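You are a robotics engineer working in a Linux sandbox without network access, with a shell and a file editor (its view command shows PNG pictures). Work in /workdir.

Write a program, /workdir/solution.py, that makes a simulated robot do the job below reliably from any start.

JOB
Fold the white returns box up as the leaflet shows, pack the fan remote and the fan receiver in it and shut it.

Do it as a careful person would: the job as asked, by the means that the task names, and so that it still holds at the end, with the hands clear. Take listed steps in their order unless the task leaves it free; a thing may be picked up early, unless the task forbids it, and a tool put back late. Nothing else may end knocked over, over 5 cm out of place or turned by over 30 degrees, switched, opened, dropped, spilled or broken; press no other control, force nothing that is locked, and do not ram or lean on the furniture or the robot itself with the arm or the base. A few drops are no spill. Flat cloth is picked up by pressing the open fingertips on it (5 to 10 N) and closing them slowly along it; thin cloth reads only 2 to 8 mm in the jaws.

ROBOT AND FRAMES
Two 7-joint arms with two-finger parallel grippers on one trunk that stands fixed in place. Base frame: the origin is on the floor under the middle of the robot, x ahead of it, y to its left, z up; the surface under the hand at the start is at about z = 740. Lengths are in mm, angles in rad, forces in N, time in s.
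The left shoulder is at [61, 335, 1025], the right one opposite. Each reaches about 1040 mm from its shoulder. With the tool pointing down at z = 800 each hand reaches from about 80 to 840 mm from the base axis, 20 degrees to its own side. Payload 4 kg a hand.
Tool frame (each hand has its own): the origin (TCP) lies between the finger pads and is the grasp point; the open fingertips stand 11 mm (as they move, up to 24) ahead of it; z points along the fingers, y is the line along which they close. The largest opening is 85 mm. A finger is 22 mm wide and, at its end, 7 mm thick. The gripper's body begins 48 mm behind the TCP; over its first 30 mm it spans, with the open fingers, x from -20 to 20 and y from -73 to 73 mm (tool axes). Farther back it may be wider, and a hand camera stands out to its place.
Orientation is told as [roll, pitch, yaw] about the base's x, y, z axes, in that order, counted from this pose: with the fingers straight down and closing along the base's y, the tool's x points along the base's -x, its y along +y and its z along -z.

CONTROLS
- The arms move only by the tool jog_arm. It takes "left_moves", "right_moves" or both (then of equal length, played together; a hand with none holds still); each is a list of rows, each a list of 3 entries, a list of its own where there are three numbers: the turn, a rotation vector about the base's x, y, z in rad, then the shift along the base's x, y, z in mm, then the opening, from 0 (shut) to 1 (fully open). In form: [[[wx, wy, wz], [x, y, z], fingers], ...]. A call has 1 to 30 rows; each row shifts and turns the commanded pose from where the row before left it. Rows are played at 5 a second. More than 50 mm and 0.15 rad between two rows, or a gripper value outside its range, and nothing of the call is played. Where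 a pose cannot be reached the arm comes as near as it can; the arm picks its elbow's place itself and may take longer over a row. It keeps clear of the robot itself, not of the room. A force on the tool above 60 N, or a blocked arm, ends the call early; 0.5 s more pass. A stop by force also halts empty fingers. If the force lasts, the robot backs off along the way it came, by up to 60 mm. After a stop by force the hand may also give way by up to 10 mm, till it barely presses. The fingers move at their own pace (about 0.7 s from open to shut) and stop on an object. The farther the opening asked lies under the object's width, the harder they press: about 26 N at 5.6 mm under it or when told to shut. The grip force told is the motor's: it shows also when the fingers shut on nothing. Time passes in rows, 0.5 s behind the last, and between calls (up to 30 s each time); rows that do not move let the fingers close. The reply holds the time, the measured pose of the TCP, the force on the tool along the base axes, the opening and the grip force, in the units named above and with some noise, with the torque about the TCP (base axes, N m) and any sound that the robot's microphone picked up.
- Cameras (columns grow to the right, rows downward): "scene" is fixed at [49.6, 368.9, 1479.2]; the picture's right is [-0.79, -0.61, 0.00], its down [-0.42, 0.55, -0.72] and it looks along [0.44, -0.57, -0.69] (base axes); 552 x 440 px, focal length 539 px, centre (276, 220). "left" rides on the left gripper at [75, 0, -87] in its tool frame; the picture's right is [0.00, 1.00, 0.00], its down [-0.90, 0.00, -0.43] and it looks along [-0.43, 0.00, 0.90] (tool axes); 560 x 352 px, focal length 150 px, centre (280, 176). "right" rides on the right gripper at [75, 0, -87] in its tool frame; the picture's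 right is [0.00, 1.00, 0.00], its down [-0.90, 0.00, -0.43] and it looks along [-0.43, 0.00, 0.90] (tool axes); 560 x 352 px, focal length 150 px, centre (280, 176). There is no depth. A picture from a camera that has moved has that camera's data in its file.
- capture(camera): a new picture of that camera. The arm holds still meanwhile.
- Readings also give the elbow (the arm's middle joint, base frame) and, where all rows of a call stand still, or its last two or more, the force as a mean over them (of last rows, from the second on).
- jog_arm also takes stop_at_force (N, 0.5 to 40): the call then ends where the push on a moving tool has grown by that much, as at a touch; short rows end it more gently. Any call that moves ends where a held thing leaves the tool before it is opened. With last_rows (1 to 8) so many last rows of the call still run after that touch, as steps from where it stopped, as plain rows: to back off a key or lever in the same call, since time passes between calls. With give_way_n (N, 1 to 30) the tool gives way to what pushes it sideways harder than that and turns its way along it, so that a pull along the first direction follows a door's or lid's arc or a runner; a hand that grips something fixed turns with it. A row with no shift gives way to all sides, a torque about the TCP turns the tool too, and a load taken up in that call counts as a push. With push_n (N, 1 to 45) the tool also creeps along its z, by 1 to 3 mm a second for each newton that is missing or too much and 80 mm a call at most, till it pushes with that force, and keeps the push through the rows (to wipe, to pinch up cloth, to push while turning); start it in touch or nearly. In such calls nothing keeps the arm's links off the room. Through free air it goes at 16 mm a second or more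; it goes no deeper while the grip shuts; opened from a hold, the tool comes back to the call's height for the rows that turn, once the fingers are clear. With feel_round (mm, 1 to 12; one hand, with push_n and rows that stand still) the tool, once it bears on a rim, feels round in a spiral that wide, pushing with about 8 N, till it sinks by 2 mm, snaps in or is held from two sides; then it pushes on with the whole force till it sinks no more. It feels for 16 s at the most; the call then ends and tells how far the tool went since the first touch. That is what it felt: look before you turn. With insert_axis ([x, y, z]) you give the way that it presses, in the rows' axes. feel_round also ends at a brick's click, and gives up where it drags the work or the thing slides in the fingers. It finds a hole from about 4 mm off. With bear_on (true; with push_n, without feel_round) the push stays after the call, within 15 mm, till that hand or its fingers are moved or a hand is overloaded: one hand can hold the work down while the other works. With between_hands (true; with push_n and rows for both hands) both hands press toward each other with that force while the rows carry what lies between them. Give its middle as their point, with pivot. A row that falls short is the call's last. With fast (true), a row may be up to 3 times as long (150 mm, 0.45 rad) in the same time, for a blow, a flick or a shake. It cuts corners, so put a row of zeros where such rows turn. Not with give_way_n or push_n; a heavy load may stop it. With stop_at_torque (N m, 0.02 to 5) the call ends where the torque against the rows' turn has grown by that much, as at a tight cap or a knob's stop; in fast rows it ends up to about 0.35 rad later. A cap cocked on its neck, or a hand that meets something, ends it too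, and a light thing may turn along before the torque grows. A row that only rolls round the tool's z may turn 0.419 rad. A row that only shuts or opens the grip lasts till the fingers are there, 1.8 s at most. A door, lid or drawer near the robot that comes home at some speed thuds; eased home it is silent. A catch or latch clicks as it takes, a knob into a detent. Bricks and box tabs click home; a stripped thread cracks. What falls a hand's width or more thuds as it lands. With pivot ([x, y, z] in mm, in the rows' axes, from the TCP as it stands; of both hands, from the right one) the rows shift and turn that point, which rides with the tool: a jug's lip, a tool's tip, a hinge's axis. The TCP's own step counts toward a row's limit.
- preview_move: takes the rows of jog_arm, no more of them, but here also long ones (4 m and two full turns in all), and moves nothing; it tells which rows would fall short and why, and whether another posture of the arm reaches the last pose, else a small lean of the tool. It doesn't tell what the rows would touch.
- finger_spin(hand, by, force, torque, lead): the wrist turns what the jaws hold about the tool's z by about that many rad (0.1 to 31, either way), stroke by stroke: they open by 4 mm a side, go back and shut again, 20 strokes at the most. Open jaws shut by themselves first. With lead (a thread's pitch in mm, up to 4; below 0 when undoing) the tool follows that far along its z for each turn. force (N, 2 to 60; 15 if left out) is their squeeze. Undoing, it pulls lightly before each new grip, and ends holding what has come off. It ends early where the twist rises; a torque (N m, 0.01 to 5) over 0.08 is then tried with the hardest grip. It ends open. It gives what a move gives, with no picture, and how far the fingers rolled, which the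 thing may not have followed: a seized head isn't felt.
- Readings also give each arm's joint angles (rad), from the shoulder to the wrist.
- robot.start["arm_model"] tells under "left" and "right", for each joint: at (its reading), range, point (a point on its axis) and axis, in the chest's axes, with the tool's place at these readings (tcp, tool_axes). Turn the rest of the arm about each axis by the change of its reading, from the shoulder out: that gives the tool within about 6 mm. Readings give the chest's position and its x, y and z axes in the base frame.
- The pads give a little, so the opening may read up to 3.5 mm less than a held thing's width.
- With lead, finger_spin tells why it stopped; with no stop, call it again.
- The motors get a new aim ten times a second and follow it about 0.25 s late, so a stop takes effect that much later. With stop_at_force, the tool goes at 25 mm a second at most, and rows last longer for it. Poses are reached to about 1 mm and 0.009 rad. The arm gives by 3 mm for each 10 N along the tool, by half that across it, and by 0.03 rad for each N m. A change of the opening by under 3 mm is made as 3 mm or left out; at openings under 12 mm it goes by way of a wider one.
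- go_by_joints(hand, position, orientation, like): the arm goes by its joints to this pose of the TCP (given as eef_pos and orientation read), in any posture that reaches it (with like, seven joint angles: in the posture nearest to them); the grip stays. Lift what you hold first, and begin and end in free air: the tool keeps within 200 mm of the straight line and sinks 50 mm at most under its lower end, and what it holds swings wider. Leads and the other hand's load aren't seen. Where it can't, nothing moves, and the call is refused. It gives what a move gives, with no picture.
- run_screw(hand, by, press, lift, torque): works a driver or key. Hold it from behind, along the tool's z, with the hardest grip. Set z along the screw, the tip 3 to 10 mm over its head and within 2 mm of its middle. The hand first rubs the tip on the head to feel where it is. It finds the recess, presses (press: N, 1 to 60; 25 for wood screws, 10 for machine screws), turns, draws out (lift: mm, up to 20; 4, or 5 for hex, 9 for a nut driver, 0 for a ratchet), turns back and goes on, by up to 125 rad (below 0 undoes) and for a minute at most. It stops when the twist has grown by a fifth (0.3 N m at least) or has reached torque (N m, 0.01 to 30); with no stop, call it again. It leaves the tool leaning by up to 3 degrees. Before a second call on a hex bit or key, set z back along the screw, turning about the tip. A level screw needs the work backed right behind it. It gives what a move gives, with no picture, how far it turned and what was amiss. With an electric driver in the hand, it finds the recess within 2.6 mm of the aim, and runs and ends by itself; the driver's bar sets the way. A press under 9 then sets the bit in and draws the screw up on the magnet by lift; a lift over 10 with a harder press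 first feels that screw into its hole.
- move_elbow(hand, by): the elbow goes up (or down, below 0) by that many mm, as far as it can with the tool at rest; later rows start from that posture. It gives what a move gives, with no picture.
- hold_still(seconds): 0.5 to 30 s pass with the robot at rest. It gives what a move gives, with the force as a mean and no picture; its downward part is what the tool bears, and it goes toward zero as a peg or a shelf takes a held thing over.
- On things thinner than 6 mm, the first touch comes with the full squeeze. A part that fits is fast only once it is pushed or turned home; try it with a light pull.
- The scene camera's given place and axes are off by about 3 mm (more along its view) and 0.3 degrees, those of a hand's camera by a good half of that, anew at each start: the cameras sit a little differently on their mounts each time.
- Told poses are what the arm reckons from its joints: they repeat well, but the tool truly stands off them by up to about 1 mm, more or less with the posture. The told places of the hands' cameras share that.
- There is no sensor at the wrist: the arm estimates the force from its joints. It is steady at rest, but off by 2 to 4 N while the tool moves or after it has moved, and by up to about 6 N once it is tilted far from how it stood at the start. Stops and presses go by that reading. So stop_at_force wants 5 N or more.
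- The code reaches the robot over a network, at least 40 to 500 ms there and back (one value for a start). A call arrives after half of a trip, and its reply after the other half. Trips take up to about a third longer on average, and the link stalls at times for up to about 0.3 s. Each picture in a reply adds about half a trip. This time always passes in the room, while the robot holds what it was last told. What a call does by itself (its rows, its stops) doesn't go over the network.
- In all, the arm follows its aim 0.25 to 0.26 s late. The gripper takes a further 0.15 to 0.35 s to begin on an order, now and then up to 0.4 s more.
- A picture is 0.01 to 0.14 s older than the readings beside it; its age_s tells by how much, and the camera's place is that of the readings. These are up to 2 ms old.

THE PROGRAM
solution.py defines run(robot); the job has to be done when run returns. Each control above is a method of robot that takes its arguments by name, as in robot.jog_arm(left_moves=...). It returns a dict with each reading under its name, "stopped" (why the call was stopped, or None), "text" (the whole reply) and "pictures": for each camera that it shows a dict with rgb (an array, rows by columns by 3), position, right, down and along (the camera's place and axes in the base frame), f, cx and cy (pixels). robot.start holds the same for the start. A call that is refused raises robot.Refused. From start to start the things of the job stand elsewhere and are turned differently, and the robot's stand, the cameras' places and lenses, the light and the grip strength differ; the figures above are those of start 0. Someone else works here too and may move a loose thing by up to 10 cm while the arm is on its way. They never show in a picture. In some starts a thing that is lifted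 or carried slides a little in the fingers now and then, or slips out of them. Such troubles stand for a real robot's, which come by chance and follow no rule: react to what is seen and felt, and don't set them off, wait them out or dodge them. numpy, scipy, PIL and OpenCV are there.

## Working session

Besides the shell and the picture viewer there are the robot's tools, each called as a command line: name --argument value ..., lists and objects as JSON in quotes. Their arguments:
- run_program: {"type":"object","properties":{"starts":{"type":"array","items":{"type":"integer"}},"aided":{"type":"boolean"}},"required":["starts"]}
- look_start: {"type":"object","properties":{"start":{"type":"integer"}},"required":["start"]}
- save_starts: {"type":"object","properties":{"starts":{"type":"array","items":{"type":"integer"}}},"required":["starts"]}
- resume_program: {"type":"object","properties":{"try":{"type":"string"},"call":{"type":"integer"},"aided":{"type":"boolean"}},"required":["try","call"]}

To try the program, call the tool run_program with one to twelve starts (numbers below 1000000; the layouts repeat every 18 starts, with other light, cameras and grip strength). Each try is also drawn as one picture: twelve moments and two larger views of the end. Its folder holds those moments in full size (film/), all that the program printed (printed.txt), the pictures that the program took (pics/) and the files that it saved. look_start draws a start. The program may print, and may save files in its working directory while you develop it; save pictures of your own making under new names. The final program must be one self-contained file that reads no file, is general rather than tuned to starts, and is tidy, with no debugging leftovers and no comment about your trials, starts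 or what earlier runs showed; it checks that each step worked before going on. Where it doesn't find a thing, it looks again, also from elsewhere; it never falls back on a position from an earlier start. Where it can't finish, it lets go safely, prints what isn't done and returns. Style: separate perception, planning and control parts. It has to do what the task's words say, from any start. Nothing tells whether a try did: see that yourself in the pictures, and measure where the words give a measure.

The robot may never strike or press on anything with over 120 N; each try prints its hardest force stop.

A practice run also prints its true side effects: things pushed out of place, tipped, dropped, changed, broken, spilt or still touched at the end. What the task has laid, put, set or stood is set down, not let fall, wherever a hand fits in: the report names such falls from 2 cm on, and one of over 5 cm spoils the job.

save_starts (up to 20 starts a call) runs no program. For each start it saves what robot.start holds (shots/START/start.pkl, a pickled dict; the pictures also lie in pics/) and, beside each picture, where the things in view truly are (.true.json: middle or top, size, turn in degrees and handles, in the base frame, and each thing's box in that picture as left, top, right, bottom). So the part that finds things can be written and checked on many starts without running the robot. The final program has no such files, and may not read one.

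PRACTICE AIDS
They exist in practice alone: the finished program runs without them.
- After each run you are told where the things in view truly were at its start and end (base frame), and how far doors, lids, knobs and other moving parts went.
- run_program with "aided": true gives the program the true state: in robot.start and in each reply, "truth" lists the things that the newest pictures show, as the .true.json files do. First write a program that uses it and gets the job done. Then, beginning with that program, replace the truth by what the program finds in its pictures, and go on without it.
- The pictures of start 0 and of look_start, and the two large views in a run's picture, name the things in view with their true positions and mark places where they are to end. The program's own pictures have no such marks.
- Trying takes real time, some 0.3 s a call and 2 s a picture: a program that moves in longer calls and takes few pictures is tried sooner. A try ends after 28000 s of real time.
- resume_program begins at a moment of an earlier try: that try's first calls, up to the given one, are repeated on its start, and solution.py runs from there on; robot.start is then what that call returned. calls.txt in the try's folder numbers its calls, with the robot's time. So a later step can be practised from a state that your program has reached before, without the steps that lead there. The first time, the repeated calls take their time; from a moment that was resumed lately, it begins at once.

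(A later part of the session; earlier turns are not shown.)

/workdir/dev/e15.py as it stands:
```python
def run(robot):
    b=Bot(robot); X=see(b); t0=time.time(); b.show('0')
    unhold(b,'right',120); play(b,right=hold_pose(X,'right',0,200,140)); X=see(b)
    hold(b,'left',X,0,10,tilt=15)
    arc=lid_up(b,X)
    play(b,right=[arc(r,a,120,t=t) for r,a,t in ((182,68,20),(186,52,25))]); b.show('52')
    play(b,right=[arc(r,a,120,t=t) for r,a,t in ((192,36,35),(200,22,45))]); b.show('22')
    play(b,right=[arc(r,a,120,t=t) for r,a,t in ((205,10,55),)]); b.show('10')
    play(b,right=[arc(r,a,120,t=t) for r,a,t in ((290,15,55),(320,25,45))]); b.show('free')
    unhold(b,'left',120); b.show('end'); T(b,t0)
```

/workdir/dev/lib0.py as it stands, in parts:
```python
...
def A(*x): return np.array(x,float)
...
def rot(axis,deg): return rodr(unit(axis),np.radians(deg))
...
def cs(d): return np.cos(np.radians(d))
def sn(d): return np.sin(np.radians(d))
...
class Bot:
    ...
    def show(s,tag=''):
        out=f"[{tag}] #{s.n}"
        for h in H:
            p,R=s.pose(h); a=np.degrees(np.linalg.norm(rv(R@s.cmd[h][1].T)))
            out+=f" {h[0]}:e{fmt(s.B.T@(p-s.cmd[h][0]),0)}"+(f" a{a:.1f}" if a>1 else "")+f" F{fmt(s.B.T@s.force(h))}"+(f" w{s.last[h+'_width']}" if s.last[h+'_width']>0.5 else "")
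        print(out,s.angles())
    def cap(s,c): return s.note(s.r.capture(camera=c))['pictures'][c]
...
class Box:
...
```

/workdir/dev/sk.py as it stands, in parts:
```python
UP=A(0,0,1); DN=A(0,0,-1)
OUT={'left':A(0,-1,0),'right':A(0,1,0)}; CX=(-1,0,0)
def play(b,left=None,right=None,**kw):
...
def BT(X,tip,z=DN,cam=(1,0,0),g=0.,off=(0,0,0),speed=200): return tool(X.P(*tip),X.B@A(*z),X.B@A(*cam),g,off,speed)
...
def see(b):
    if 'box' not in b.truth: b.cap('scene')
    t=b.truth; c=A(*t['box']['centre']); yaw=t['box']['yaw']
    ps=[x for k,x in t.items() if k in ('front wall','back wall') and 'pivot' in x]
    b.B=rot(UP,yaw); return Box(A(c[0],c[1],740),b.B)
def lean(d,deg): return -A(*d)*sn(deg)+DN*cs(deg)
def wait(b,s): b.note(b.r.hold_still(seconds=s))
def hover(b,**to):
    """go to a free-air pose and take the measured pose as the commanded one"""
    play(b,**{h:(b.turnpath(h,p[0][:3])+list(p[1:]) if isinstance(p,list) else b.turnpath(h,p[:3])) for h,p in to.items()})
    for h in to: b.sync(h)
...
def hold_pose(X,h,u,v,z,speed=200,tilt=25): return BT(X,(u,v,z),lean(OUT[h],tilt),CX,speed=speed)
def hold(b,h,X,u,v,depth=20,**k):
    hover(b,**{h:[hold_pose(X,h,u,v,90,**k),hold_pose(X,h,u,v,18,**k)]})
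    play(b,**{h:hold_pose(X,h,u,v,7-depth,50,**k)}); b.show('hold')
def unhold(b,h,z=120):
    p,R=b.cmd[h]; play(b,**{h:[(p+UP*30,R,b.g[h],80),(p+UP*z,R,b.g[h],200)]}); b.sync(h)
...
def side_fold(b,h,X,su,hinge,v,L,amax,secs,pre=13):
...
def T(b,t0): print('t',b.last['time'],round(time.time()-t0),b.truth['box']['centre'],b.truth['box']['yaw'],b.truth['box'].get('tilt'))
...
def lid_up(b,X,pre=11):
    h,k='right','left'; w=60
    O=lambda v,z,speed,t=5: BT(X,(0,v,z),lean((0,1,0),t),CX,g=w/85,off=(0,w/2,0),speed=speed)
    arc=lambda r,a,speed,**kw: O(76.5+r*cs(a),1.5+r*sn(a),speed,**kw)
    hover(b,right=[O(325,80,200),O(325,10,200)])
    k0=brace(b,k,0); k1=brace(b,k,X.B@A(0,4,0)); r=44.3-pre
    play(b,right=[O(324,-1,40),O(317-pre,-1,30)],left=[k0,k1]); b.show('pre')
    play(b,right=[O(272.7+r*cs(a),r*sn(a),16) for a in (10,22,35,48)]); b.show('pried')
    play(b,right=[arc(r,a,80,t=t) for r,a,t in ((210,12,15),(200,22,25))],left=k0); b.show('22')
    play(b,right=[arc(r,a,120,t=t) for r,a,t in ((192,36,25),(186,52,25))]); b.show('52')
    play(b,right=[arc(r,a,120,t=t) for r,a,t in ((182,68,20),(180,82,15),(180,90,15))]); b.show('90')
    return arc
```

resume_program --try "runs/030_start16" --call 68 --aided true

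```text
start 16: the program ran to its end; ended at 207 s after 15 calls; force stops 0; side effects: none; picture: runs/031_start16/film.png
truly, at the start (base frame, mm): white returns box middle [421.0, -76.0, 741.0], turned 164.0 degrees; fan remote middle [515.0, 131.0, 748.0], turned -104.0 degrees; white returns box inside top [421.0, -77.0, 743.0], turned 164.0 degrees; fan receiver middle [423.0, 253.0, 749.0], turned 15.0 degrees; white returns box left side middle [530.0, -108.0, 741.0], turned to -0.0 degrees (shut 90.0, open 0.0); white returns box back wall middle [392.0, -175.0, 741.0], turned to -0.0 degrees (shut 90.0, open 0.0); white returns box front wall middle [450.0, 23.0, 741.0], turned to -0.0 degrees (shut 90.0, open 0.0); white returns box left back ear middle [501.0, -206.0, 741.0], turned to 0.0 degrees (shut 90.0, open 0.0); white returns box left front ear middle [559.0, -9.0, 741.0], turned to -0.0 degrees (shut 90.0, open 0.0); white returns box wall top middle [459.0, 52.0, 741.0], turned to -0.0 degrees (shut 90.0, open 0.0); white returns box right side middle [313.0, -44.0, 741.0], turned to -0.0 degrees (shut 90.0, open 0.0); white returns box inner wall middle [467.0, 80.0, 741.0], turned to -0.0 degrees (shut 90.0, open 0.0); white returns box right back ear middle [284.0, -142.0, 741.0], turned to 0.0 degrees (shut 90.0, open 0.0); white returns box right front ear middle [342.0, 54.0, 741.0], turned to -0.0 degrees (shut 90.0, open 0.0); white returns box lid middle [365.0, -269.0, 741.0], turned to -0.0 degrees (shut 90.0, open 0.0); white returns box left lid wing middle [462.0, -301.0, 741.0], turned to 0.0 degrees (shut 90.0, open 0.0)
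truly, at the end (base frame, mm): white returns box middle [446.0, -27.0, 742.0], turned 179.0 degrees; fan remote middle [571.0, 290.0, 748.0], turned -90.0 degrees; white returns box inside top [446.0, -29.0, 743.0], turned 179.0 degrees; fan receiver middle [420.0, 290.0, 749.0], turned 90.0 degrees; white returns box wall top middle [448.0, 46.0, 795.0], turned to 85.4 degrees (shut 90.0, open 0.0); white returns box inner wall middle [448.0, 43.0, 769.0], turned to 93.8 degrees (shut 90.0, open 0.0); white returns box front wall middle [448.0, 50.0, 768.0], turned to 89.5 degrees (shut 90.0, open 0.0); white returns box right side middle [360.0, -25.0, 768.0], turned to 89.1 degrees (shut 90.0, open 0.0); white returns box left side middle [533.0, -29.0, 768.0], turned to 89.1 degrees (shut 90.0, open 0.0); white returns box right back ear middle [387.0, -99.0, 768.0], turned to 89.3 degrees (shut 90.0, open 0.0); white returns box left back ear middle [502.0, -102.0, 768.0], turned to 88.5 degrees (shut 90.0, open 0.0); white returns box left front ear middle [506.0, 45.0, 768.0], turned to 89.6 degrees (shut 90.0, open 0.0); white returns box back wall middle [444.0, -130.0, 742.0], turned to 0.0 degrees (shut 90.0, open 0.0); white returns box lid flap middle [439.0, -318.0, 753.0], turned to 30.7 degrees (shut 90.0, open 0.0); white returns box lid middle [441.0, -228.0, 742.0], turned to -0.0 degrees (shut 90.0, open 0.0); white returns box right lid wing middle [339.0, -229.0, 742.0], turned to 0.1 degrees (shut 90.0, open 0.0)
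truly, parts that move: white returns box left side turns from 90 (shut) to 0 (open) degrees: -0 at the start, -0 to 89.1 on the way, 89.1 at the end; white returns box back wall turns from 90 (shut) to 0 (open) degrees: -0 at the start, -0 to -0 on the way, 0 at the end; white returns box front wall turns from 90 (shut) to 0 (open) degrees: -0 at the start, -0 to 90.5 on the way, 89.5 at the end; white returns box left back ear turns from 90 (shut) to 0 (open) degrees: 0 at the start, 0 to 88.5 on the way, 88.5 at the end; white returns box left front ear turns from 90 (shut) to 0 (open) degrees: -0 at the start, -0 to 90.1 on the way, 89.6 at the end; white returns box wall top turns from 90 (shut) to 0 (open) degrees: -0 at the start, -0 to 86.4 on the way, 85.4 at the end; white returns box right side turns from 90 (shut) to 0 (open) degrees: -0 at the start, -0 to 89.1 on the way, 89.1 at the end; white returns box inner wall turns from 90 (shut) to 0 (open) degrees: -0 at the start, -0 to 122.2 on the way, 93.8 at the end
[0] #0 l:e(0 0 0) F(-1.0 -1.3 0.6) w30.0 r:e(0 0 0) F(3.3 2.8 29.9) FW=89.5 IW=93.8 LBE=88.5 LFE=89.6 LS=89.1 RBE=89.3 RS=89.1 WT=85.4
[hold] #4 l:e(-0 0 15) F(6.6 -6.2 29.1) r:e(0 0 -0) F(0.9 -0.5 -0.9) 
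[pre] #6 l:e(-1 -3 15) F(8.4 -13.2 32.0) r:e(-1 9 0) F(0.6 16.7 0.7) w62.8 
[pried] #7 l:e(-1 -3 15) F(8.3 -13.1 31.7) r:e(-0 8 4) a1.4 F(2.8 15.7 7.4) w63.6 LF=42.2
[22] #8 l:e(-1 0 15) F(6.8 -6.4 29.8) r:e(0 -0 1) F(0.6 1.4 -2.3) w60.4 LF=30.7
[52] #9 l:e(-1 1 15) F(6.8 -6.5 30.1) r:e(-1 0 -0) F(0.9 0.7 -1.5) w60.0 
[90] #10 l:e(-1 1 15) F(6.6 -6.1 29.7) r:e(-1 -0 -0) F(0.2 -0.2 -0.1) w60.4 
[52] #11 l:e(-1 1 15) F(6.0 -5.7 28.5) r:e(-1 1 -0) F(1.3 -0.9 -1.8) w60.0 
[22] #12 l:e(-1 1 15) F(6.3 -6.2 29.6) r:e(-1 0 -0) F(1.7 0.6 -2.0) w60.0 
[10] #13 l:e(-1 1 15) F(6.6 -6.6 30.3) r:e(-1 0 -0) F(2.0 -1.1 -2.7) w60.4 
[free] #14 l:e(-1 1 15) F(6.0 -5.2 28.5) r:e(0 0 0) F(1.6 -0.3 -2.4) w60.4 
[end] #15 l:e(0 0 0) F(0.6 -1.0 1.4) r:e(-1 0 0) F(3.4 -0.6 -1.9) w60.4 
t 207.0 98 [446.0, -27.0, 742.0] 179.0 0
```

```bash
cd /workdir; python3 - <<'EOF'
s=open('dev/sk.py').read()
a=s.index("    play(b,right=[arc(r,a,80,t=t) for r,a,t in ((210,12,15)")
b=s.index("    return arc")
s=s[:a]+"""    play(b,right=[O(325,24,80),O(325,7,120,40),O(281,7,60,40)],left=k0); b.show('under')
    play(b,right=[arc(r,a,80,t=t) for r,a,t in ((200,9,40),(193,20,40))]); b.show('20')
    play(b,right=[arc(r,a,120,t=t) for r,a,t in ((187,36,35),(183,52,30))]); b.show('52')
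    play(b,right=[arc(r,a,120,t=t) for r,a,t in ((180,68,20),(180,82,15),(180,90,15))]); b.show('90')
"""+s[b:]
open('dev/sk.py','w').write(s)
EOF
cat dev/lib0.py dev/sk.py dev/e15.py > solution.py
```

```text
(no output)
```

resume_program --try "runs/030_start16" --call 68 --aided true

```text
start 16: the program ran to its end; ended at 209 s after 16 calls; force stops 0; side effects: none; picture: runs/032_start16/film.png
truly, at the start (base frame, mm): white returns box middle [421.0, -76.0, 741.0], turned 164.0 degrees; fan remote middle [515.0, 131.0, 748.0], turned -104.0 degrees; white returns box inside top [421.0, -77.0, 743.0], turned 164.0 degrees; fan receiver middle [423.0, 253.0, 749.0], turned 15.0 degrees; white returns box left side middle [530.0, -108.0, 741.0], turned to -0.0 degrees (shut 90.0, open 0.0); white returns box back wall middle [392.0, -175.0, 741.0], turned to -0.0 degrees (shut 90.0, open 0.0); white returns box front wall middle [450.0, 23.0, 741.0], turned to -0.0 degrees (shut 90.0, open 0.0); white returns box left back ear middle [501.0, -206.0, 741.0], turned to 0.0 degrees (shut 90.0, open 0.0); white returns box left front ear middle [559.0, -9.0, 741.0], turned to -0.0 degrees (shut 90.0, open 0.0); white returns box wall top middle [459.0, 52.0, 741.0], turned to -0.0 degrees (shut 90.0, open 0.0); white returns box right side middle [313.0, -44.0, 741.0], turned to -0.0 degrees (shut 90.0, open 0.0); white returns box inner wall middle [467.0, 80.0, 741.0], turned to -0.0 degrees (shut 90.0, open 0.0); white returns box right back ear middle [284.0, -142.0, 741.0], turned to 0.0 degrees (shut 90.0, open 0.0); white returns box right front ear middle [342.0, 54.0, 741.0], turned to -0.0 degrees (shut 90.0, open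 0.0); white returns box lid middle [365.0, -269.0, 741.0], turned to -0.0 degrees (shut 90.0, open 0.0); white returns box left lid wing middle [462.0, -301.0, 741.0], turned to 0.0 degrees (shut 90.0, open 0.0)
truly, at the end (base frame, mm): white returns box middle [447.0, -27.0, 741.0], turned 179.0 degrees; fan remote middle [571.0, 290.0, 748.0], turned -90.0 degrees; white returns box inside top [447.0, -29.0, 743.0], turned 179.0 degrees; fan receiver middle [420.0, 290.0, 749.0], turned 90.0 degrees; white returns box wall top middle [448.0, 46.0, 795.0], turned to 85.4 degrees (shut 90.0, open 0.0); white returns box lid flap middle [440.0, -300.0, 834.0], turned to 16.9 degrees (shut 90.0, open 0.0); white returns box inner wall middle [448.0, 43.0, 769.0], turned to 93.8 degrees (shut 90.0, open 0.0); white returns box front wall middle [449.0, 50.0, 768.0], turned to 89.5 degrees (shut 90.0, open 0.0); white returns box right side middle [360.0, -25.0, 768.0], turned to 89.1 degrees (shut 90.0, open 0.0); white returns box left side middle [534.0, -29.0, 768.0], turned to 89.1 degrees (shut 90.0, open 0.0); white returns box right back ear middle [387.0, -99.0, 768.0], turned to 89.3 degrees (shut 90.0, open 0.0); white returns box left back ear middle [502.0, -102.0, 768.0], turned to 88.6 degrees (shut 90.0, open 0.0); white returns box back wall middle [444.0, -128.0, 752.0], turned to 23.0 degrees (shut 90.0, open 0.0); white returns box lid middle [442.0, -218.0, 791.0], turned to 0.7 degrees (shut 90.0, open 0.0); white returns box right lid wing middle [340.0, -219.0, 792.0], turned to 0.1 degrees (shut 90.0, open 0.0); white returns box left lid wing middle [544.0, -224.0, 792.0], turned to 0.0 degrees (shut 90.0, open 0.0)
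truly, parts that move: white returns box left side turns from 90 (shut) to 0 (open) degrees: -0 at the start, -0 to 89.1 on the way, 89.1 at the end; white returns box back wall turns from 90 (shut) to 0 (open) degrees: -0 at the start, -0 to 81.2 on the way, 23 at the end; white returns box front wall turns from 90 (shut) to 0 (open) degrees: -0 at the start, -0 to 89.5 on the way, 89.5 at the end; white returns box left back ear turns from 90 (shut) to 0 (open) degrees: 0 at the start, 0 to 89 on the way, 88.6 at the end; white returns box left front ear turns from 90 (shut) to 0 (open) degrees: -0 at the start, -0 to 89.6 on the way, 89.6 at the end; white returns box wall top turns from 90 (shut) to 0 (open) degrees: -0 at the start, -0 to 85.4 on the way, 85.4 at the end; white returns box right side turns from 90 (shut) to 0 (open) degrees: -0 at the start, -0 to 89.1 on the way, 89.1 at the end; white returns box inner wall turns from 90 (shut) to 0 (open) degrees: -0 at the start, -0 to 93.8 on the way, 93.8 at the end
[0] #0 l:e(0 0 0) F(-1.0 -1.3 0.6) w30.0 r:e(0 0 0) F(3.3 2.8 29.9) FW=89.5 IW=93.8 LBE=88.5 LFE=89.6 LS=89.1 RBE=89.3 RS=89.1 WT=85.4
[hold] #4 l:e(-0 0 15) F(6.7 -6.4 29.5) r:e(0 0 -0) F(1.1 -0.1 -0.8) 
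[pre] #6 l:e(-1 -3 15) F(9.1 -12.3 32.0) r:e(-1 9 0) a1.1 F(0.7 17.3 0.7) w62.8 
[pried] #7 l:e(-1 -3 15) F(8.7 -12.1 31.5) r:e(-1 8 4) a1.8 F(1.9 16.2 8.3) w63.1 LF=42.4
[under] #8 l:e(-1 1 15) F(6.9 -6.6 29.7) r:e(-0 1 1) F(1.4 3.3 -1.0) w60.8 BW=2.5 LID=3.5 LF=24.8
[20] #9 l:e(-1 1 15) F(6.7 -6.7 29.5) r:e(-0 1 1) F(-0.0 4.1 -0.6) w60.8 BW=11.7 LID=12.6 LF=26.1
[52] #10 l:e(-1 1 15) F(6.3 -6.4 29.2) r:e(-1 0 0) F(1.2 1.4 -2.4) w60.4 BW=42.3 LID=14.6 LF=18.1
[90] #11 l:e(-1 1 15) F(6.3 -6.3 29.2) r:e(-1 -0 0) F(1.2 0.3 -0.5) w60.4 BW=81.2 LID=13.0
[52] #12 l:e(-1 1 15) F(6.4 -6.5 30.0) r:e(-1 -0 1) F(0.9 0.2 -1.0) w60.0 BW=49.2 LID=5.7
[22] #13 l:e(-1 1 15) F(6.3 -6.4 30.0) r:e(-1 0 1) F(0.6 -0.5 -2.7) w60.0 BW=29.3 LID=2.4
[10] #14 l:e(-1 1 15) F(6.1 -6.2 29.3) r:e(-1 -0 1) F(1.3 -0.1 -1.9) w60.0 BW=23.6 LID=1.3
[free] #15 l:e(-1 1 15) F(5.9 -5.7 28.5) r:e(-1 0 1) F(1.5 -0.4 -2.3) w60.0 BW=23.0 LID=0.7 LF=16.9
[end] #16 l:e(0 0 0) F(-1.1 -0.9 1.6) r:e(-2 1 0) F(2.3 -0.2 -2.5) w60.0 
t 209.4 100 [447.0, -27.0, 741.0] 179.0 0
```

```bash
cd /workdir; cat >> dev/sk.py <<'EOF'
def flap_fold(b,X,amax,secs):
    w=40; r=33
    O=lambda v,z,speed,t=5: BT(X,(0,v,z),lean((0,1,0),t),CX,g=w/85,off=(0,w/2,0),speed=speed)
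    arc=lambda a,speed: O(272.7+r*cs(a)+1.5*sn(a),1.5+r*sn(a)-1.5*cs(a)+4*np.clip((a-130)/40,0,1),speed,np.interp(a,(0,60,130),(10,10,25)))
    hover(b,right=[O(328,80,200,20),O(328,12,200,20)])
    play(b,right=[O(326,4,60,20),O(272.7+r,4,40,20)]+[arc(a,35) for a in (15,30,45)]+[arc(a,60) for a in np.linspace(62,amax,7)]); b.show('folded')
    if secs: wait(b,secs)
    play(b,right=[arc(a,90) for a in np.linspace(amax,90,4)[1:]]+[O(300,r,90,15),O(300,90,200,15)]); b.show('released')
EOF
cat > dev/e16.py <<'EOF'
def run(robot):
    b=Bot(robot); X=see(b); t0=time.time(); b.show('0')
    hold(b,'left',X,0,150,tilt=27); T(b,t0); b.cap('left')
    for su in (-1,1): side_fold(b,'right',X,su,82,228,44,172,1,pre=12); T(b,t0)
    flap_fold(b,X,172,1); T(b,t0)
    play(b,right=hold_pose(X,'right',0,330,140))
    unhold(b,'left',140); b.show('end'); T(b,t0); b.cap('left')
EOF
cat dev/lib0.py dev/sk.py dev/e16.py > solution.py; tail -1 runs/032_start16/calls.txt
```

```text
84 209.4 s jog_arm
```

resume_program --try "runs/032_start16" --call 84 --aided true

```text
start 16: the program ran to its end; ended at 260 s after 22 calls; force stops 0; side effects: none; picture: runs/033_start16/film.png
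truly, at the start (base frame, mm): white returns box middle [421.0, -76.0, 741.0], turned 164.0 degrees; fan remote middle [515.0, 131.0, 748.0], turned -104.0 degrees; white returns box inside top [421.0, -77.0, 743.0], turned 164.0 degrees; fan receiver middle [423.0, 253.0, 749.0], turned 15.0 degrees; white returns box left side middle [530.0, -108.0, 741.0], turned to -0.0 degrees (shut 90.0, open 0.0); white returns box back wall middle [392.0, -175.0, 741.0], turned to -0.0 degrees (shut 90.0, open 0.0); white returns box front wall middle [450.0, 23.0, 741.0], turned to -0.0 degrees (shut 90.0, open 0.0); white returns box left back ear middle [501.0, -206.0, 741.0], turned to 0.0 degrees (shut 90.0, open 0.0); white returns box left front ear middle [559.0, -9.0, 741.0], turned to -0.0 degrees (shut 90.0, open 0.0); white returns box wall top middle [459.0, 52.0, 741.0], turned to -0.0 degrees (shut 90.0, open 0.0); white returns box right side middle [313.0, -44.0, 741.0], turned to -0.0 degrees (shut 90.0, open 0.0); white returns box inner wall middle [467.0, 80.0, 741.0], turned to -0.0 degrees (shut 90.0, open 0.0); white returns box right back ear middle [284.0, -142.0, 741.0], turned to 0.0 degrees (shut 90.0, open 0.0); white returns box right front ear middle [342.0, 54.0, 741.0], turned to -0.0 degrees (shut 90.0, open 0.0); white returns box lid middle [365.0, -269.0, 741.0], turned to -0.0 degrees (shut 90.0, open 0.0); white returns box left lid wing middle [462.0, -301.0, 741.0], turned to 0.0 degrees (shut 90.0, open 0.0)
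truly, at the end (base frame, mm): white returns box middle [448.0, -28.0, 741.0], turned -180.0 degrees; fan remote middle [571.0, 290.0, 748.0], turned -90.0 degrees; white returns box inside top [448.0, -30.0, 743.0], turned -180.0 degrees; fan receiver middle [420.0, 290.0, 749.0], turned 90.0 degrees; white returns box lid middle [449.0, -218.0, 792.0], turned to 0.7 degrees (shut 90.0, open 0.0); white returns box lid flap middle [449.0, -275.0, 842.0], turned to 89.5 degrees (shut 90.0, open 0.0); white returns box right lid wing middle [367.0, -214.0, 812.0], turned to 91.8 degrees (shut 90.0, open 0.0); white returns box left lid wing middle [531.0, -213.0, 812.0], turned to 89.1 degrees (shut 90.0, open 0.0); white returns box back wall middle [448.0, -129.0, 752.0], turned to 23.6 degrees (shut 90.0, open 0.0); white returns box right back ear middle [391.0, -102.0, 768.0], turned to 88.7 degrees (shut 90.0, open 0.0); white returns box left back ear middle [506.0, -102.0, 768.0], turned to 88.0 degrees (shut 90.0, open 0.0); white returns box right side middle [361.0, -28.0, 768.0], turned to 89.1 degrees (shut 90.0, open 0.0); white returns box left side middle [535.0, -27.0, 768.0], turned to 89.1 degrees (shut 90.0, open 0.0); white returns box wall top middle [447.0, 46.0, 795.0], turned to 85.4 degrees (shut 90.0, open 0.0); white returns box inner wall middle [447.0, 42.0, 769.0], turned to 93.8 degrees (shut 90.0, open 0.0); white returns box front wall middle [447.0, 49.0, 768.0], turned to 89.5 degrees (shut 90.0, open 0.0)
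truly, parts that move: white returns box left side turns from 90 (shut) to 0 (open) degrees: -0 at the start, -0 to 89.1 on the way, 89.1 at the end; white returns box back wall turns from 90 (shut) to 0 (open) degrees: -0 at the start, -0 to 81.2 on the way, 23.6 at the end; white returns box front wall turns from 90 (shut) to 0 (open) degrees: -0 at the start, -0 to 89.5 on the way, 89.5 at the end; white returns box left back ear turns from 90 (shut) to 0 (open) degrees: 0 at the start, 0 to 89 on the way, 88 at the end; white returns box left front ear turns from 90 (shut) to 0 (open) degrees: -0 at the start, -0 to 89.6 on the way, 89.6 at the end; white returns box wall top turns from 90 (shut) to 0 (open) degrees: -0 at the start, -0 to 85.4 on the way, 85.4 at the end; white returns box right side turns from 90 (shut) to 0 (open) degrees: -0 at the start, -0 to 89.1 on the way, 89.1 at the end; white returns box inner wall turns from 90 (shut) to 0 (open) degrees: -0 at the start, -0 to 93.8 on the way, 93.8 at the end
[0] #0 l:e(0 0 0) F(-1.1 -0.9 1.6) r:e(0 0 0) F(2.3 -0.3 -2.5) w60.0 BW=23.0 FW=89.5 IW=93.8 LBE=88.6 LFE=89.6 LS=89.1 LID=0.7 LF=16.9 RBE=89.3 RS=89.1 WT=85.4
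[hold] #2 l:e(-0 1 16) F(3.8 -8.5 26.6) r:e(1 -0 1) F(2.4 -0.9 -3.3) w60.0 BW=20.8 LID=0.0
t 212.6 13 [447.0, -33.0, 769.0] 179.0 21
[pried] #5 l:e(4 1 16) F(9.7 -8.2 28.3) r:e(-8 3 4) a1.6 F(-11.3 4.2 3.5) w85.6 LLW=40.7
[gap (-0.5 5.9 -29.0)] #6 l:e(-1 2 16) F(4.5 -7.3 27.2) r:e(1 0 -1) F(0.5 -0.4 0.1) w85.2 LLW=16.2
[folded] #7 l:e(-1 2 16) F(4.2 -6.9 26.7) r:e(-0 0 2) F(-1.3 -0.3 5.0) w85.6 LLW=163.4
[released] #9 l:e(-1 2 16) F(3.0 -5.5 25.8) r:e(0 0 -0) F(0.5 -0.2 0.3) w85.2 LLW=89.1
t 230.2 79 [448.0, -34.0, 769.0] 178.0 21
[pried] #11 l:e(-9 2 16) a1.4 F(-6.0 -2.4 22.7) r:e(11 3 -1) a1.9 F(16.2 6.3 4.7) w85.6 RBE=88.7 RLW=32.6
[gap (3.7 6.8 -29.0)] #12 l:e(-5 2 15) F(-0.5 -3.6 25.3) r:e(-1 -0 -1) F(-0.6 -0.3 0.2) w85.2 RLW=11.1
[folded] #13 l:e(-6 2 16) a1.1 F(-2.0 -2.4 24.0) r:e(-1 -0 1) F(1.3 -1.2 3.7) w85.6 RLW=168.4
[released] #15 l:e(-6 2 16) a1.0 F(-1.9 -2.4 24.1) r:e(-0 1 -0) F(1.1 -0.5 -1.1) w85.2 RLW=91.8
t 246.3 138 [448.0, -34.0, 769.0] -180.0 21
[folded] #17 l:e(-6 2 16) a1.0 F(-2.1 -2.3 23.6) r:e(0 0 1) F(0.4 0.2 1.8) w40.8 LF=164.7
[released] #19 l:e(-6 2 16) a1.0 F(-2.3 -2.1 23.3) r:e(1 1 1) F(1.2 0.0 -1.6) w40.4 LF=89.6
t 257.2 172 [448.0, -34.0, 769.0] -180.0 21
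[end] #21 l:e(0 0 0) F(0.1 -0.3 1.9) r:e(1 0 -0) F(0.2 -0.4 -1.2) BW=23.6 LBE=88.0 LID=0.7
t 259.8 180 [448.0, -28.0, 741.0] -180.0 0
```

```bash
cd /workdir
cat >> dev/sk.py <<'EOF'
def close_lid(b,X):
    Rr=lambda v,z,t,speed=120: BT(X,(0,v,z),lean((0,1,0),t),OUT['right'],off=(-11,0,0),speed=speed)
    L=lambda v,z,t=20,speed=120: BT(X,(0,v,z),lean((0,-1,0),t),OUT['left'],off=(-11,0,0),speed=speed)
    wall=lambda R,a,t: Rr(76.5+R*cs(a)+1.5*sn(a),1.5+R*sn(a)-1.5*cs(a),t)
    lid=lambda e,speed=80,r=85: Rr(76.5-r*cs(e)+1.5*sn(e),54.8+r*sn(e)+1.5*cs(e),25,speed)
    hover(b,left=[L(-95,110),L(-95,30),L(-79,30,speed=60)],right=[wall(260,30,45),wall(240,12,45)]); b.show('ready')
    play(b,right=[wall(*p) for p in ((190,14,45),(185,25,45),(175,40,40),(160,58,35))]); b.show('58')
    play(b,right=[wall(*p) for p in ((145,75,30),(140,88,25))]); b.show('88')
    for e in (70,55,45,35,24):
        play(b,right=lid(e)); b.show(f'e{e}')
    play(b,left=[L(-95,35),L(-95,63),L(-60,63,speed=50)]); b.show('flap')
    for e in (16,10):
        play(b,right=lid(e,40)); b.show(f'e{e}')
    play(b,left=[L(-100,66),L(-130,120)]); b.show('left off')
    for e in (4,0,-4,-8):
        play(b,right=lid(e,40)); b.show(f'e{e}')
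    wait(b,2)
    play(b,right=[lid(5,30),lid(25,60),Rr(10,160,25)]); b.show('off')
    wait(b,3); b.show('end')
EOF
cat > dev/e17.py <<'EOF'
def run(robot):
    b=Bot(robot); X=see(b); t0=time.time(); b.show('0')
    close_lid(b,X); T(b,t0); b.cap('left')
EOF
cat dev/lib0.py dev/sk.py dev/e17.py > solution.py; tail -2 runs/033_start16/calls.txt
```

```text
105 259.8 s jog_arm
106 259.9 s capture
```

resume_program --try "runs/033_start16" --call 105 --aided true

```text
start 16: the program ran to its end; ended at 292 s after 20 calls; force stops 0; side effects: returns box lid is still touched; picture: runs/034_start16/film.png
truly, at the start (base frame, mm): white returns box middle [421.0, -76.0, 741.0], turned 164.0 degrees; fan remote middle [515.0, 131.0, 748.0], turned -104.0 degrees; white returns box inside top [421.0, -77.0, 743.0], turned 164.0 degrees; fan receiver middle [423.0, 253.0, 749.0], turned 15.0 degrees; white returns box left side middle [530.0, -108.0, 741.0], turned to -0.0 degrees (shut 90.0, open 0.0); white returns box back wall middle [392.0, -175.0, 741.0], turned to -0.0 degrees (shut 90.0, open 0.0); white returns box front wall middle [450.0, 23.0, 741.0], turned to -0.0 degrees (shut 90.0, open 0.0); white returns box left back ear middle [501.0, -206.0, 741.0], turned to 0.0 degrees (shut 90.0, open 0.0); white returns box left front ear middle [559.0, -9.0, 741.0], turned to -0.0 degrees (shut 90.0, open 0.0); white returns box wall top middle [459.0, 52.0, 741.0], turned to -0.0 degrees (shut 90.0, open 0.0); white returns box right side middle [313.0, -44.0, 741.0], turned to -0.0 degrees (shut 90.0, open 0.0); white returns box inner wall middle [467.0, 80.0, 741.0], turned to -0.0 degrees (shut 90.0, open 0.0); white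 returns box right back ear middle [284.0, -142.0, 741.0], turned to 0.0 degrees (shut 90.0, open 0.0); white returns box right front ear middle [342.0, 54.0, 741.0], turned to -0.0 degrees (shut 90.0, open 0.0); white returns box lid middle [365.0, -269.0, 741.0], turned to -0.0 degrees (shut 90.0, open 0.0); white returns box left lid wing middle [462.0, -301.0, 741.0], turned to 0.0 degrees (shut 90.0, open 0.0)
truly, at the end (base frame, mm): white returns box middle [448.0, -25.0, 741.0], turned -180.0 degrees; fan remote middle [571.0, 290.0, 748.0], turned -90.0 degrees; white returns box inside top [448.0, -26.0, 743.0], turned -180.0 degrees; white returns box lid flap middle [448.0, -15.0, 893.0], turned to 90.1 degrees (shut 90.0, open 0.0); white returns box lid middle [449.0, -76.0, 849.0], turned to 56.0 degrees (shut 90.0, open 0.0); white returns box wall top middle [448.0, 49.0, 795.0], turned to 85.4 degrees (shut 90.0, open 0.0); white returns box right lid wing middle [367.0, -58.0, 839.0], turned to 91.6 degrees (shut 90.0, open 0.0); white returns box left lid wing middle [531.0, -57.0, 839.0], turned to 89.1 degrees (shut 90.0, open 0.0); white returns box front wall middle [448.0, 52.0, 768.0], turned to 89.5 degrees (shut 90.0, open 0.0); white returns box back wall middle [449.0, -110.0, 767.0], turned to 70.9 degrees (shut 90.0, open 0.0); white returns box right back ear middle [391.0, -99.0, 768.0], turned to 88.5 degrees (shut 90.0, open 0.0); white returns box left back ear middle [506.0, -99.0, 768.0], turned to 88.4 degrees (shut 90.0, open 0.0); white returns box right side middle [362.0, -25.0, 768.0], turned to 89.5 degrees (shut 90.0, open 0.0); white returns box left side middle [535.0, -24.0, 768.0], turned to 89.5 degrees (shut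 90.0, open 0.0); box leaflet middle [849.0, -189.0, 873.0], turned -85.0 degrees
truly, parts that move: white returns box left side turns from 90 (shut) to 0 (open) degrees: -0 at the start, -0 to 89.5 on the way, 89.5 at the end; white returns box back wall turns from 90 (shut) to 0 (open) degrees: -0 at the start, -0 to 90.5 on the way, 70.9 at the end; white returns box front wall turns from 90 (shut) to 0 (open) degrees: -0 at the start, -0 to 89.5 on the way, 89.5 at the end; white returns box left back ear turns from 90 (shut) to 0 (open) degrees: 0 at the start, 0 to 90.1 on the way, 88.4 at the end; white returns box left front ear turns from 90 (shut) to 0 (open) degrees: -0 at the start, -0 to 89.6 on the way, 89.6 at the end; white returns box wall top turns from 90 (shut) to 0 (open) degrees: -0 at the start, -0 to 85.4 on the way, 85.4 at the end; white returns box right side turns from 90 (shut) to 0 (open) degrees: -0 at the start, -0 to 89.5 on the way, 89.5 at the end; white returns box inner wall turns from 90 (shut) to 0 (open) degrees: -0 at the start, -0 to 93.8 on the way, 93.8 at the end
[0] #0 l:e(0 0 0) F(0.1 -0.3 1.9) r:e(0 0 0) F(0.2 -0.4 -1.2) BW=23.6 FW=89.5 IW=93.8 LBE=88.0 LLW=89.1 LS=89.1 LID=0.7 LF=89.5 RBE=88.7 RLW=91.8 RS=89.1 WT=85.4
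[ready] #1 l:e(0 0 0) F(-0.4 -0.3 1.9) r:e(0 0 0) F(1.8 0.2 -1.1) LFE=89.6
[58] #2 l:e(-0 -0 0) F(-0.6 -0.9 1.7) r:e(-0 0 0) F(1.0 -0.5 -1.6) BW=53.9 LID=5.2
[88] #3 l:e(-0 -0 0) F(-0.3 -1.1 1.8) r:e(-0 1 -0) F(1.0 0.7 -0.7) BW=81.8 LID=9.0
[e70] #4 l:e(-0 -0 0) F(-0.3 -1.7 1.8) r:e(1 1 -0) F(0.4 1.4 -0.9) BW=90.5 LID=18.1 RBE=90.0
[e55] #5 l:e(-0 -0 0) F(-0.4 -1.7 1.8) r:e(0 1 -0) F(1.8 1.2 0.2) LBE=90.0 LID=33.2
[e45] #6 l:e(0 -0 0) F(-0.3 -1.5 1.7) r:e(1 1 -0) F(2.3 0.9 -1.0) LID=43.6
[e35] #7 l:e(-0 -0 0) F(-0.4 -1.6 1.9) r:e(0 1 -0) F(2.7 1.0 0.3) LID=53.6
[e24] #8 l:e(0 -0 0) F(-0.5 -1.3 1.6) r:e(1 1 -0) F(0.8 1.8 0.7) LID=65.1
[flap] #9 l:e(-0 0 0) F(1.1 -2.9 1.5) r:e(-0 1 0) F(1.0 1.1 1.4) LID=64.1 LF=106.2
[e16] #10 l:e(-0 0 0) F(1.1 -3.3 1.5) r:e(-1 1 1) F(0.5 1.2 2.3) LID=74.4 LF=114.7
[e10] #11 l:e(0 -1 -1) F(0.8 -5.0 2.1) r:e(-0 2 4) F(2.9 3.9 8.9) LID=79.4 LF=120.1
[left off] #12 l:e(0 0 1) F(1.4 -0.1 3.5) r:e(0 1 -0) F(1.1 -1.4 0.8) LID=84.1 LF=94.9
[e4] #13 l:e(0 0 0) F(1.3 -0.1 3.5) r:e(0 1 1) F(0.6 -1.2 2.0) LID=91.2 LF=89.6
[e0] #14 l:e(0 1 0) F(1.2 -0.2 3.4) r:e(0 1 6) F(2.4 1.5 12.2) LID=92.2
[e-4] #15 l:e(0 1 1) F(1.4 -0.1 3.5) r:e(0 1 11) F(5.8 2.6 24.3) 
[e-8] #16 l:e(1 1 1) F(1.4 -0.2 3.4) r:e(0 1 17) F(8.0 4.2 33.9) 
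[off] #18 l:e(-0 1 0) F(1.4 -0.2 3.6) r:e(1 1 -0) F(0.6 -0.5 -1.6) BW=70.9 LBE=88.4 LID=56.0 RBE=88.5
[end] #19 l:e(-0 1 0) F(1.4 -0.2 3.5) r:e(1 1 -1) F(0.4 -0.3 -1.6) 
t 291.5 114 [448.0, -25.0, 741.0] -180.0 0
```

```bash
cd /workdir
python3 - <<'EOF'
s=open('dev/sk.py').read()
s=s.replace("""    for e in (70,55,45,35,24):
        play(b,right=lid(e)); b.show(f'e{e}')
    play(b,left=[L(-95,35),L(-95,63),L(-60,63,speed=50)]); b.show('flap')
    for e in (16,10):
        play(b,right=lid(e,40)); b.show(f'e{e}')
    play(b,left=[L(-100,66),L(-130,120)]); b.show('left off')
    for e in (4,0,-4,-8):
        play(b,right=lid(e,40)); b.show(f'e{e}')
    wait(b,2)
""","""    play(b,right=[lid(70),lid(55)]); b.show('e55')
    for e in (45,35):
        play(b,right=lid(e)); b.show(f'e{e}')
    play(b,left=[L(-115,35),L(-115,63)],right=[lid(35),lid(24)]); b.show('e24')
    play(b,left=[L(-62,63,speed=50)]); b.show('flap')
    play(b,right=lid(14,40)); b.show('e14')
    play(b,left=[L(-100,66),L(-130,120)]); b.show('left off')
    for e in (6,0):
        play(b,right=lid(e,40)); b.show(f'e{e}')
    wait(b,8); b.show('held')
""").replace("lid(25,60),Rr(10,160,25)]","lid(25,60),Rr(10,160,25),Rr(100,260,25)]")
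open('dev/sk.py','w').write(s)
EOF
cat > dev/e18.py <<'EOF'
def run(robot):
    b=Bot(robot); X=see(b); t0=time.time(); b.show('0')
    hold(b,'left',X,0,150,tilt=27)
    for su in (-1,1): side_fold(b,'right',X,su,82,228,44,140,0,pre=12)
    flap_fold(b,X,112,0)
    play(b,right=hold_pose(X,'right',0,330,140))
    unhold(b,'left',140); b.show('end'); T(b,t0); X=see(b)
    close_lid(b,X); wait(b,10); b.show('later'); T(b,t0); b.cap('left')
EOF
cat dev/lib0.py dev/sk.py dev/e18.py > solution.py
```

```text
(no output)
```

resume_program --try "runs/032_start16" --call 84 --aided true

```text
start 16: the program ran to its end; ended at 302 s after 34 calls; force stops 0; side effects: none; picture: runs/035_start16/film.png
truly, at the start (base frame, mm): white returns box middle [421.0, -76.0, 741.0], turned 164.0 degrees; fan remote middle [515.0, 131.0, 748.0], turned -104.0 degrees; white returns box inside top [421.0, -77.0, 743.0], turned 164.0 degrees; fan receiver middle [423.0, 253.0, 749.0], turned 15.0 degrees; white returns box left side middle [530.0, -108.0, 741.0], turned to -0.0 degrees (shut 90.0, open 0.0); white returns box back wall middle [392.0, -175.0, 741.0], turned to -0.0 degrees (shut 90.0, open 0.0); white returns box front wall middle [450.0, 23.0, 741.0], turned to -0.0 degrees (shut 90.0, open 0.0); white returns box left back ear middle [501.0, -206.0, 741.0], turned to 0.0 degrees (shut 90.0, open 0.0); white returns box left front ear middle [559.0, -9.0, 741.0], turned to -0.0 degrees (shut 90.0, open 0.0); white returns box wall top middle [459.0, 52.0, 741.0], turned to -0.0 degrees (shut 90.0, open 0.0); white returns box right side middle [313.0, -44.0, 741.0], turned to -0.0 degrees (shut 90.0, open 0.0); white returns box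 inner wall middle [467.0, 80.0, 741.0], turned to -0.0 degrees (shut 90.0, open 0.0); white returns box right back ear middle [284.0, -142.0, 741.0], turned to 0.0 degrees (shut 90.0, open 0.0); white returns box right front ear middle [342.0, 54.0, 741.0], turned to -0.0 degrees (shut 90.0, open 0.0); white returns box lid middle [365.0, -269.0, 741.0], turned to -0.0 degrees (shut 90.0, open 0.0); white returns box left lid wing middle [462.0, -301.0, 741.0], turned to 0.0 degrees (shut 90.0, open 0.0)
truly, at the end (base frame, mm): white returns box middle [453.0, 167.0, 741.0], turned 180.0 degrees; fan remote middle [571.0, 290.0, 748.0], turned -90.0 degrees; white returns box inside top [453.0, 165.0, 743.0], turned 180.0 degrees; white returns box right back ear middle [394.0, 94.0, 769.0], turned to 89.0 degrees (shut 90.0, open 0.0); white returns box lid middle [452.0, 5.0, 831.0], turned to 17.6 degrees (shut 90.0, open 0.0); white returns box left back ear middle [510.0, 93.0, 769.0], turned to 88.5 degrees (shut 90.0, open 0.0); white returns box back wall middle [452.0, 69.0, 757.0], turned to 36.3 degrees (shut 90.0, open 0.0); white returns box right lid wing middle [360.0, 18.0, 844.0], turned to 61.6 degrees (shut 90.0, open 0.0); white returns box right side middle [366.0, 168.0, 768.0], turned to 88.9 degrees (shut 90.0, open 0.0); white returns box left lid wing middle [543.0, 17.0, 844.0], turned to 60.8 degrees (shut 90.0, open 0.0); white returns box left side middle [540.0, 166.0, 768.0], turned to 88.9 degrees (shut 90.0, open 0.0); white returns box lid flap middle [451.0, -30.0, 909.0], turned to 55.1 degrees (shut 90.0, open 0.0); white returns box inner wall middle [453.0, 237.0, 769.0], turned to 96.5 degrees (shut 90.0, open 0.0); box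 leaflet middle [849.0, -189.0, 873.0], turned -85.0 degrees
truly, parts that move: white returns box left side turns from 90 (shut) to 0 (open) degrees: -0 at the start, -0 to 89.1 on the way, 88.9 at the end; white returns box back wall turns from 90 (shut) to 0 (open) degrees: -0 at the start, -0 to 90.8 on the way, 36.3 at the end; white returns box front wall turns from 90 (shut) to 0 (open) degrees: -0 at the start, -0 to 90.5 on the way, 89.5 at the end; white returns box left back ear turns from 90 (shut) to 0 (open) degrees: 0 at the start, 0 to 97.6 on the way, 88.5 at the end; white returns box left front ear turns from 90 (shut) to 0 (open) degrees: -0 at the start, -0 to 90 on the way, 89.6 at the end; white returns box wall top turns from 90 (shut) to 0 (open) degrees: -0 at the start, -0 to 85.4 on the way, 82.7 at the end; white returns box right side turns from 90 (shut) to 0 (open) degrees: -0 at the start, -0 to 89.1 on the way, 88.9 at the end; white returns box inner wall turns from 90 (shut) to 0 (open) degrees: -0 at the start, -0 to 96.5 on the way, 96.5 at the end
12.0 3.3 2.7) w85.6 LLW=40.7
[gap (-0.5 5.2 -29.0)] #5 l:e(-1 2 16) F(3.4 -5.8 26.2) r:e(0 0 -1) F(0.4 -0.3 0.5) w85.2 LLW=16.0
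[folded] #6 l:e(-1 2 16) F(3.3 -5.8 26.1) r:e(-2 0 2) F(-2.0 0.6 3.2) w85.2 LLW=126.6
[released] #7 l:e(-1 2 16) F(3.2 -5.5 25.7) r:e(1 1 -1) F(0.1 -0.2 -0.9) w85.2 LLW=63.1
[pried] #9 l:e(-9 2 16) a1.4 F(-6.7 -2.7 21.6) r:e(11 3 -1) a1.6 F(16.1 4.7 5.5) w85.6 RBE=88.7 RLW=32.7
[gap (2.7 7.3 -29.0)] #10 l:e(-5 2 16) F(-1.4 -4.1 23.4) r:e(-1 -1 -0) F(-1.0 -1.5 0.5) w85.2 RLW=11.2
[folded] #11 l:e(-6 2 16) a1.1 F(-2.7 -3.0 22.3) r:e(-0 -1 1) F(3.1 -0.3 2.3) w85.2 RLW=134.7
[released] #12 l:e(-6 2 16) a1.0 F(-2.6 -3.3 22.2) r:e(-0 -0 -0) F(1.1 -0.3 -0.8) w85.2 RLW=67.0
[folded] #14 l:e(-6 2 16) a1.0 F(-2.4 -3.5 22.6) r:e(-0 0 1) F(1.5 2.7 -1.1) w40.8 LF=110.7
[released] #15 l:e(-6 2 16) a1.0 F(-2.7 -3.0 21.8) r:e(1 -0 0) F(-0.3 -0.1 -1.2) w40.4 LF=54.6
[end] #17 l:e(0 0 0) F(0.6 -1.2 1.2) r:e(1 -0 0) F(0.5 -1.1 -2.3) BW=23.5 LBE=88.0 LID=0.6
t 253.7 160 [448.0, -28.0, 741.0] -180.0 0
[ready] #18 l:e(0 0 0) F(1.3 -0.9 1.5) r:e(0 0 0) F(0.6 0.1 -1.3) 
[58] #19 l:e(-0 -0 0) F(1.3 -1.2 1.5) r:e(1 0 -0) F(1.4 -0.1 -0.6) BW=54.1 LID=5.2
[88] #20 l:e(-0 -0 0) F(1.4 -1.6 1.6) r:e(0 1 -1) F(0.6 1.3 -1.3) BW=82.0 LBE=89.0 LID=9.1
[e55] #21 l:e(-0 -0 0) F(1.2 -2.1 1.5) r:e(1 1 -1) F(1.3 1.1 -1.2) BW=90.5 LBE=90.0 LID=33.4 RBE=90.0
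[e45] #22 l:e(-0 -1 0) F(1.2 -4.4 2.0) r:e(0 3 1) F(1.2 4.3 3.8) FW=90.3 LID=40.9 RBE=90.7 RLW=66.2
[e35] #23 l:e(-1 -5 0) F(1.1 -8.9 3.5) r:e(-3 8 11) a1.2 F(3.3 16.4 21.4) LBE=97.6 LLW=62.0 RBE=97.4 RLW=63.9
[e24] #24 l:e(0 0 0) F(0.3 0.6 1.8) r:e(0 1 -1) F(0.2 0.8 -0.8) BW=88.7 FW=89.5 IW=96.4 LBE=89.7 LLW=60.8 LID=28.2 RBE=90.3 RLW=61.6 WT=82.8
[flap] #25 l:e(0 0 -0) F(0.6 0.2 1.1) r:e(1 1 -1) F(0.4 0.2 -1.5) BW=49.5 LBE=88.6 LID=19.1 RBE=89.0
[e14] #26 l:e(0 -0 -0) F(0.7 0.1 1.1) r:e(0 1 -0) F(1.2 0.3 0.8) BW=47.1 LID=21.6 LF=76.9
[left off] #27 l:e(1 -1 0) F(1.5 -1.2 2.4) r:e(1 2 -1) F(2.1 -0.0 0.3) 
[e6] #28 l:e(1 -0 -0) F(1.8 -1.1 2.4) r:e(1 2 -1) F(0.5 2.0 1.2) BW=39.9 LID=24.5 LF=88.0
[e0] #29 l:e(0 -0 -0) F(1.9 -1.0 2.4) r:e(1 2 -0) F(1.4 -0.2 0.2) BW=34.2 LID=17.8 LF=67.1
[held] #30 l:e(0 -0 -0) F(1.8 -1.1 2.4) r:e(1 2 -0) F(1.6 -0.3 0.1) LF=66.4
[off] #31 l:e(0 -0 -0) F(1.9 -1.0 2.6) r:e(1 1 -1) F(0.4 -1.8 -2.6) BW=36.3 LF=55.1
[end] #32 l:e(0 -0 -0) F(1.8 -0.9 2.5) r:e(1 1 0) F(0.3 -0.7 -2.3) 
[later] #33 l:e(0 -0 -0) F(1.7 -1.2 2.6) r:e(1 1 0) F(0.4 -0.8 -2.3) 
t 301.7 328 [453.0, 167.0, 741.0] 180.0 0
```

```bash
cd /workdir
cat > dev/e19.py <<'EOF'
def run(robot):
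    b=Bot(robot); X=Box(A(448,-28,740),rot(UP,180)); b.B=X.B; t0=time.time(); b.show('0')
    p,R=b.cmd['left']; play(b,left=(p-UP*15,R,0.,50))
    flap_fold(b,X,105,0)
    play(b,right=hold_pose(X,'right',0,330,140))
    unhold(b,'left',140); b.show('end'); T(b,t0); X=see(b)
    close_lid(b,X); wait(b,10); b.show('later'); T(b,t0); b.cap('left')
EOF
cat dev/lib0.py dev/sk.py dev/e19.py > solution.py; grep 246.3 runs/033_start16/calls.txt
```

```text
99 246.3 s jog_arm
```

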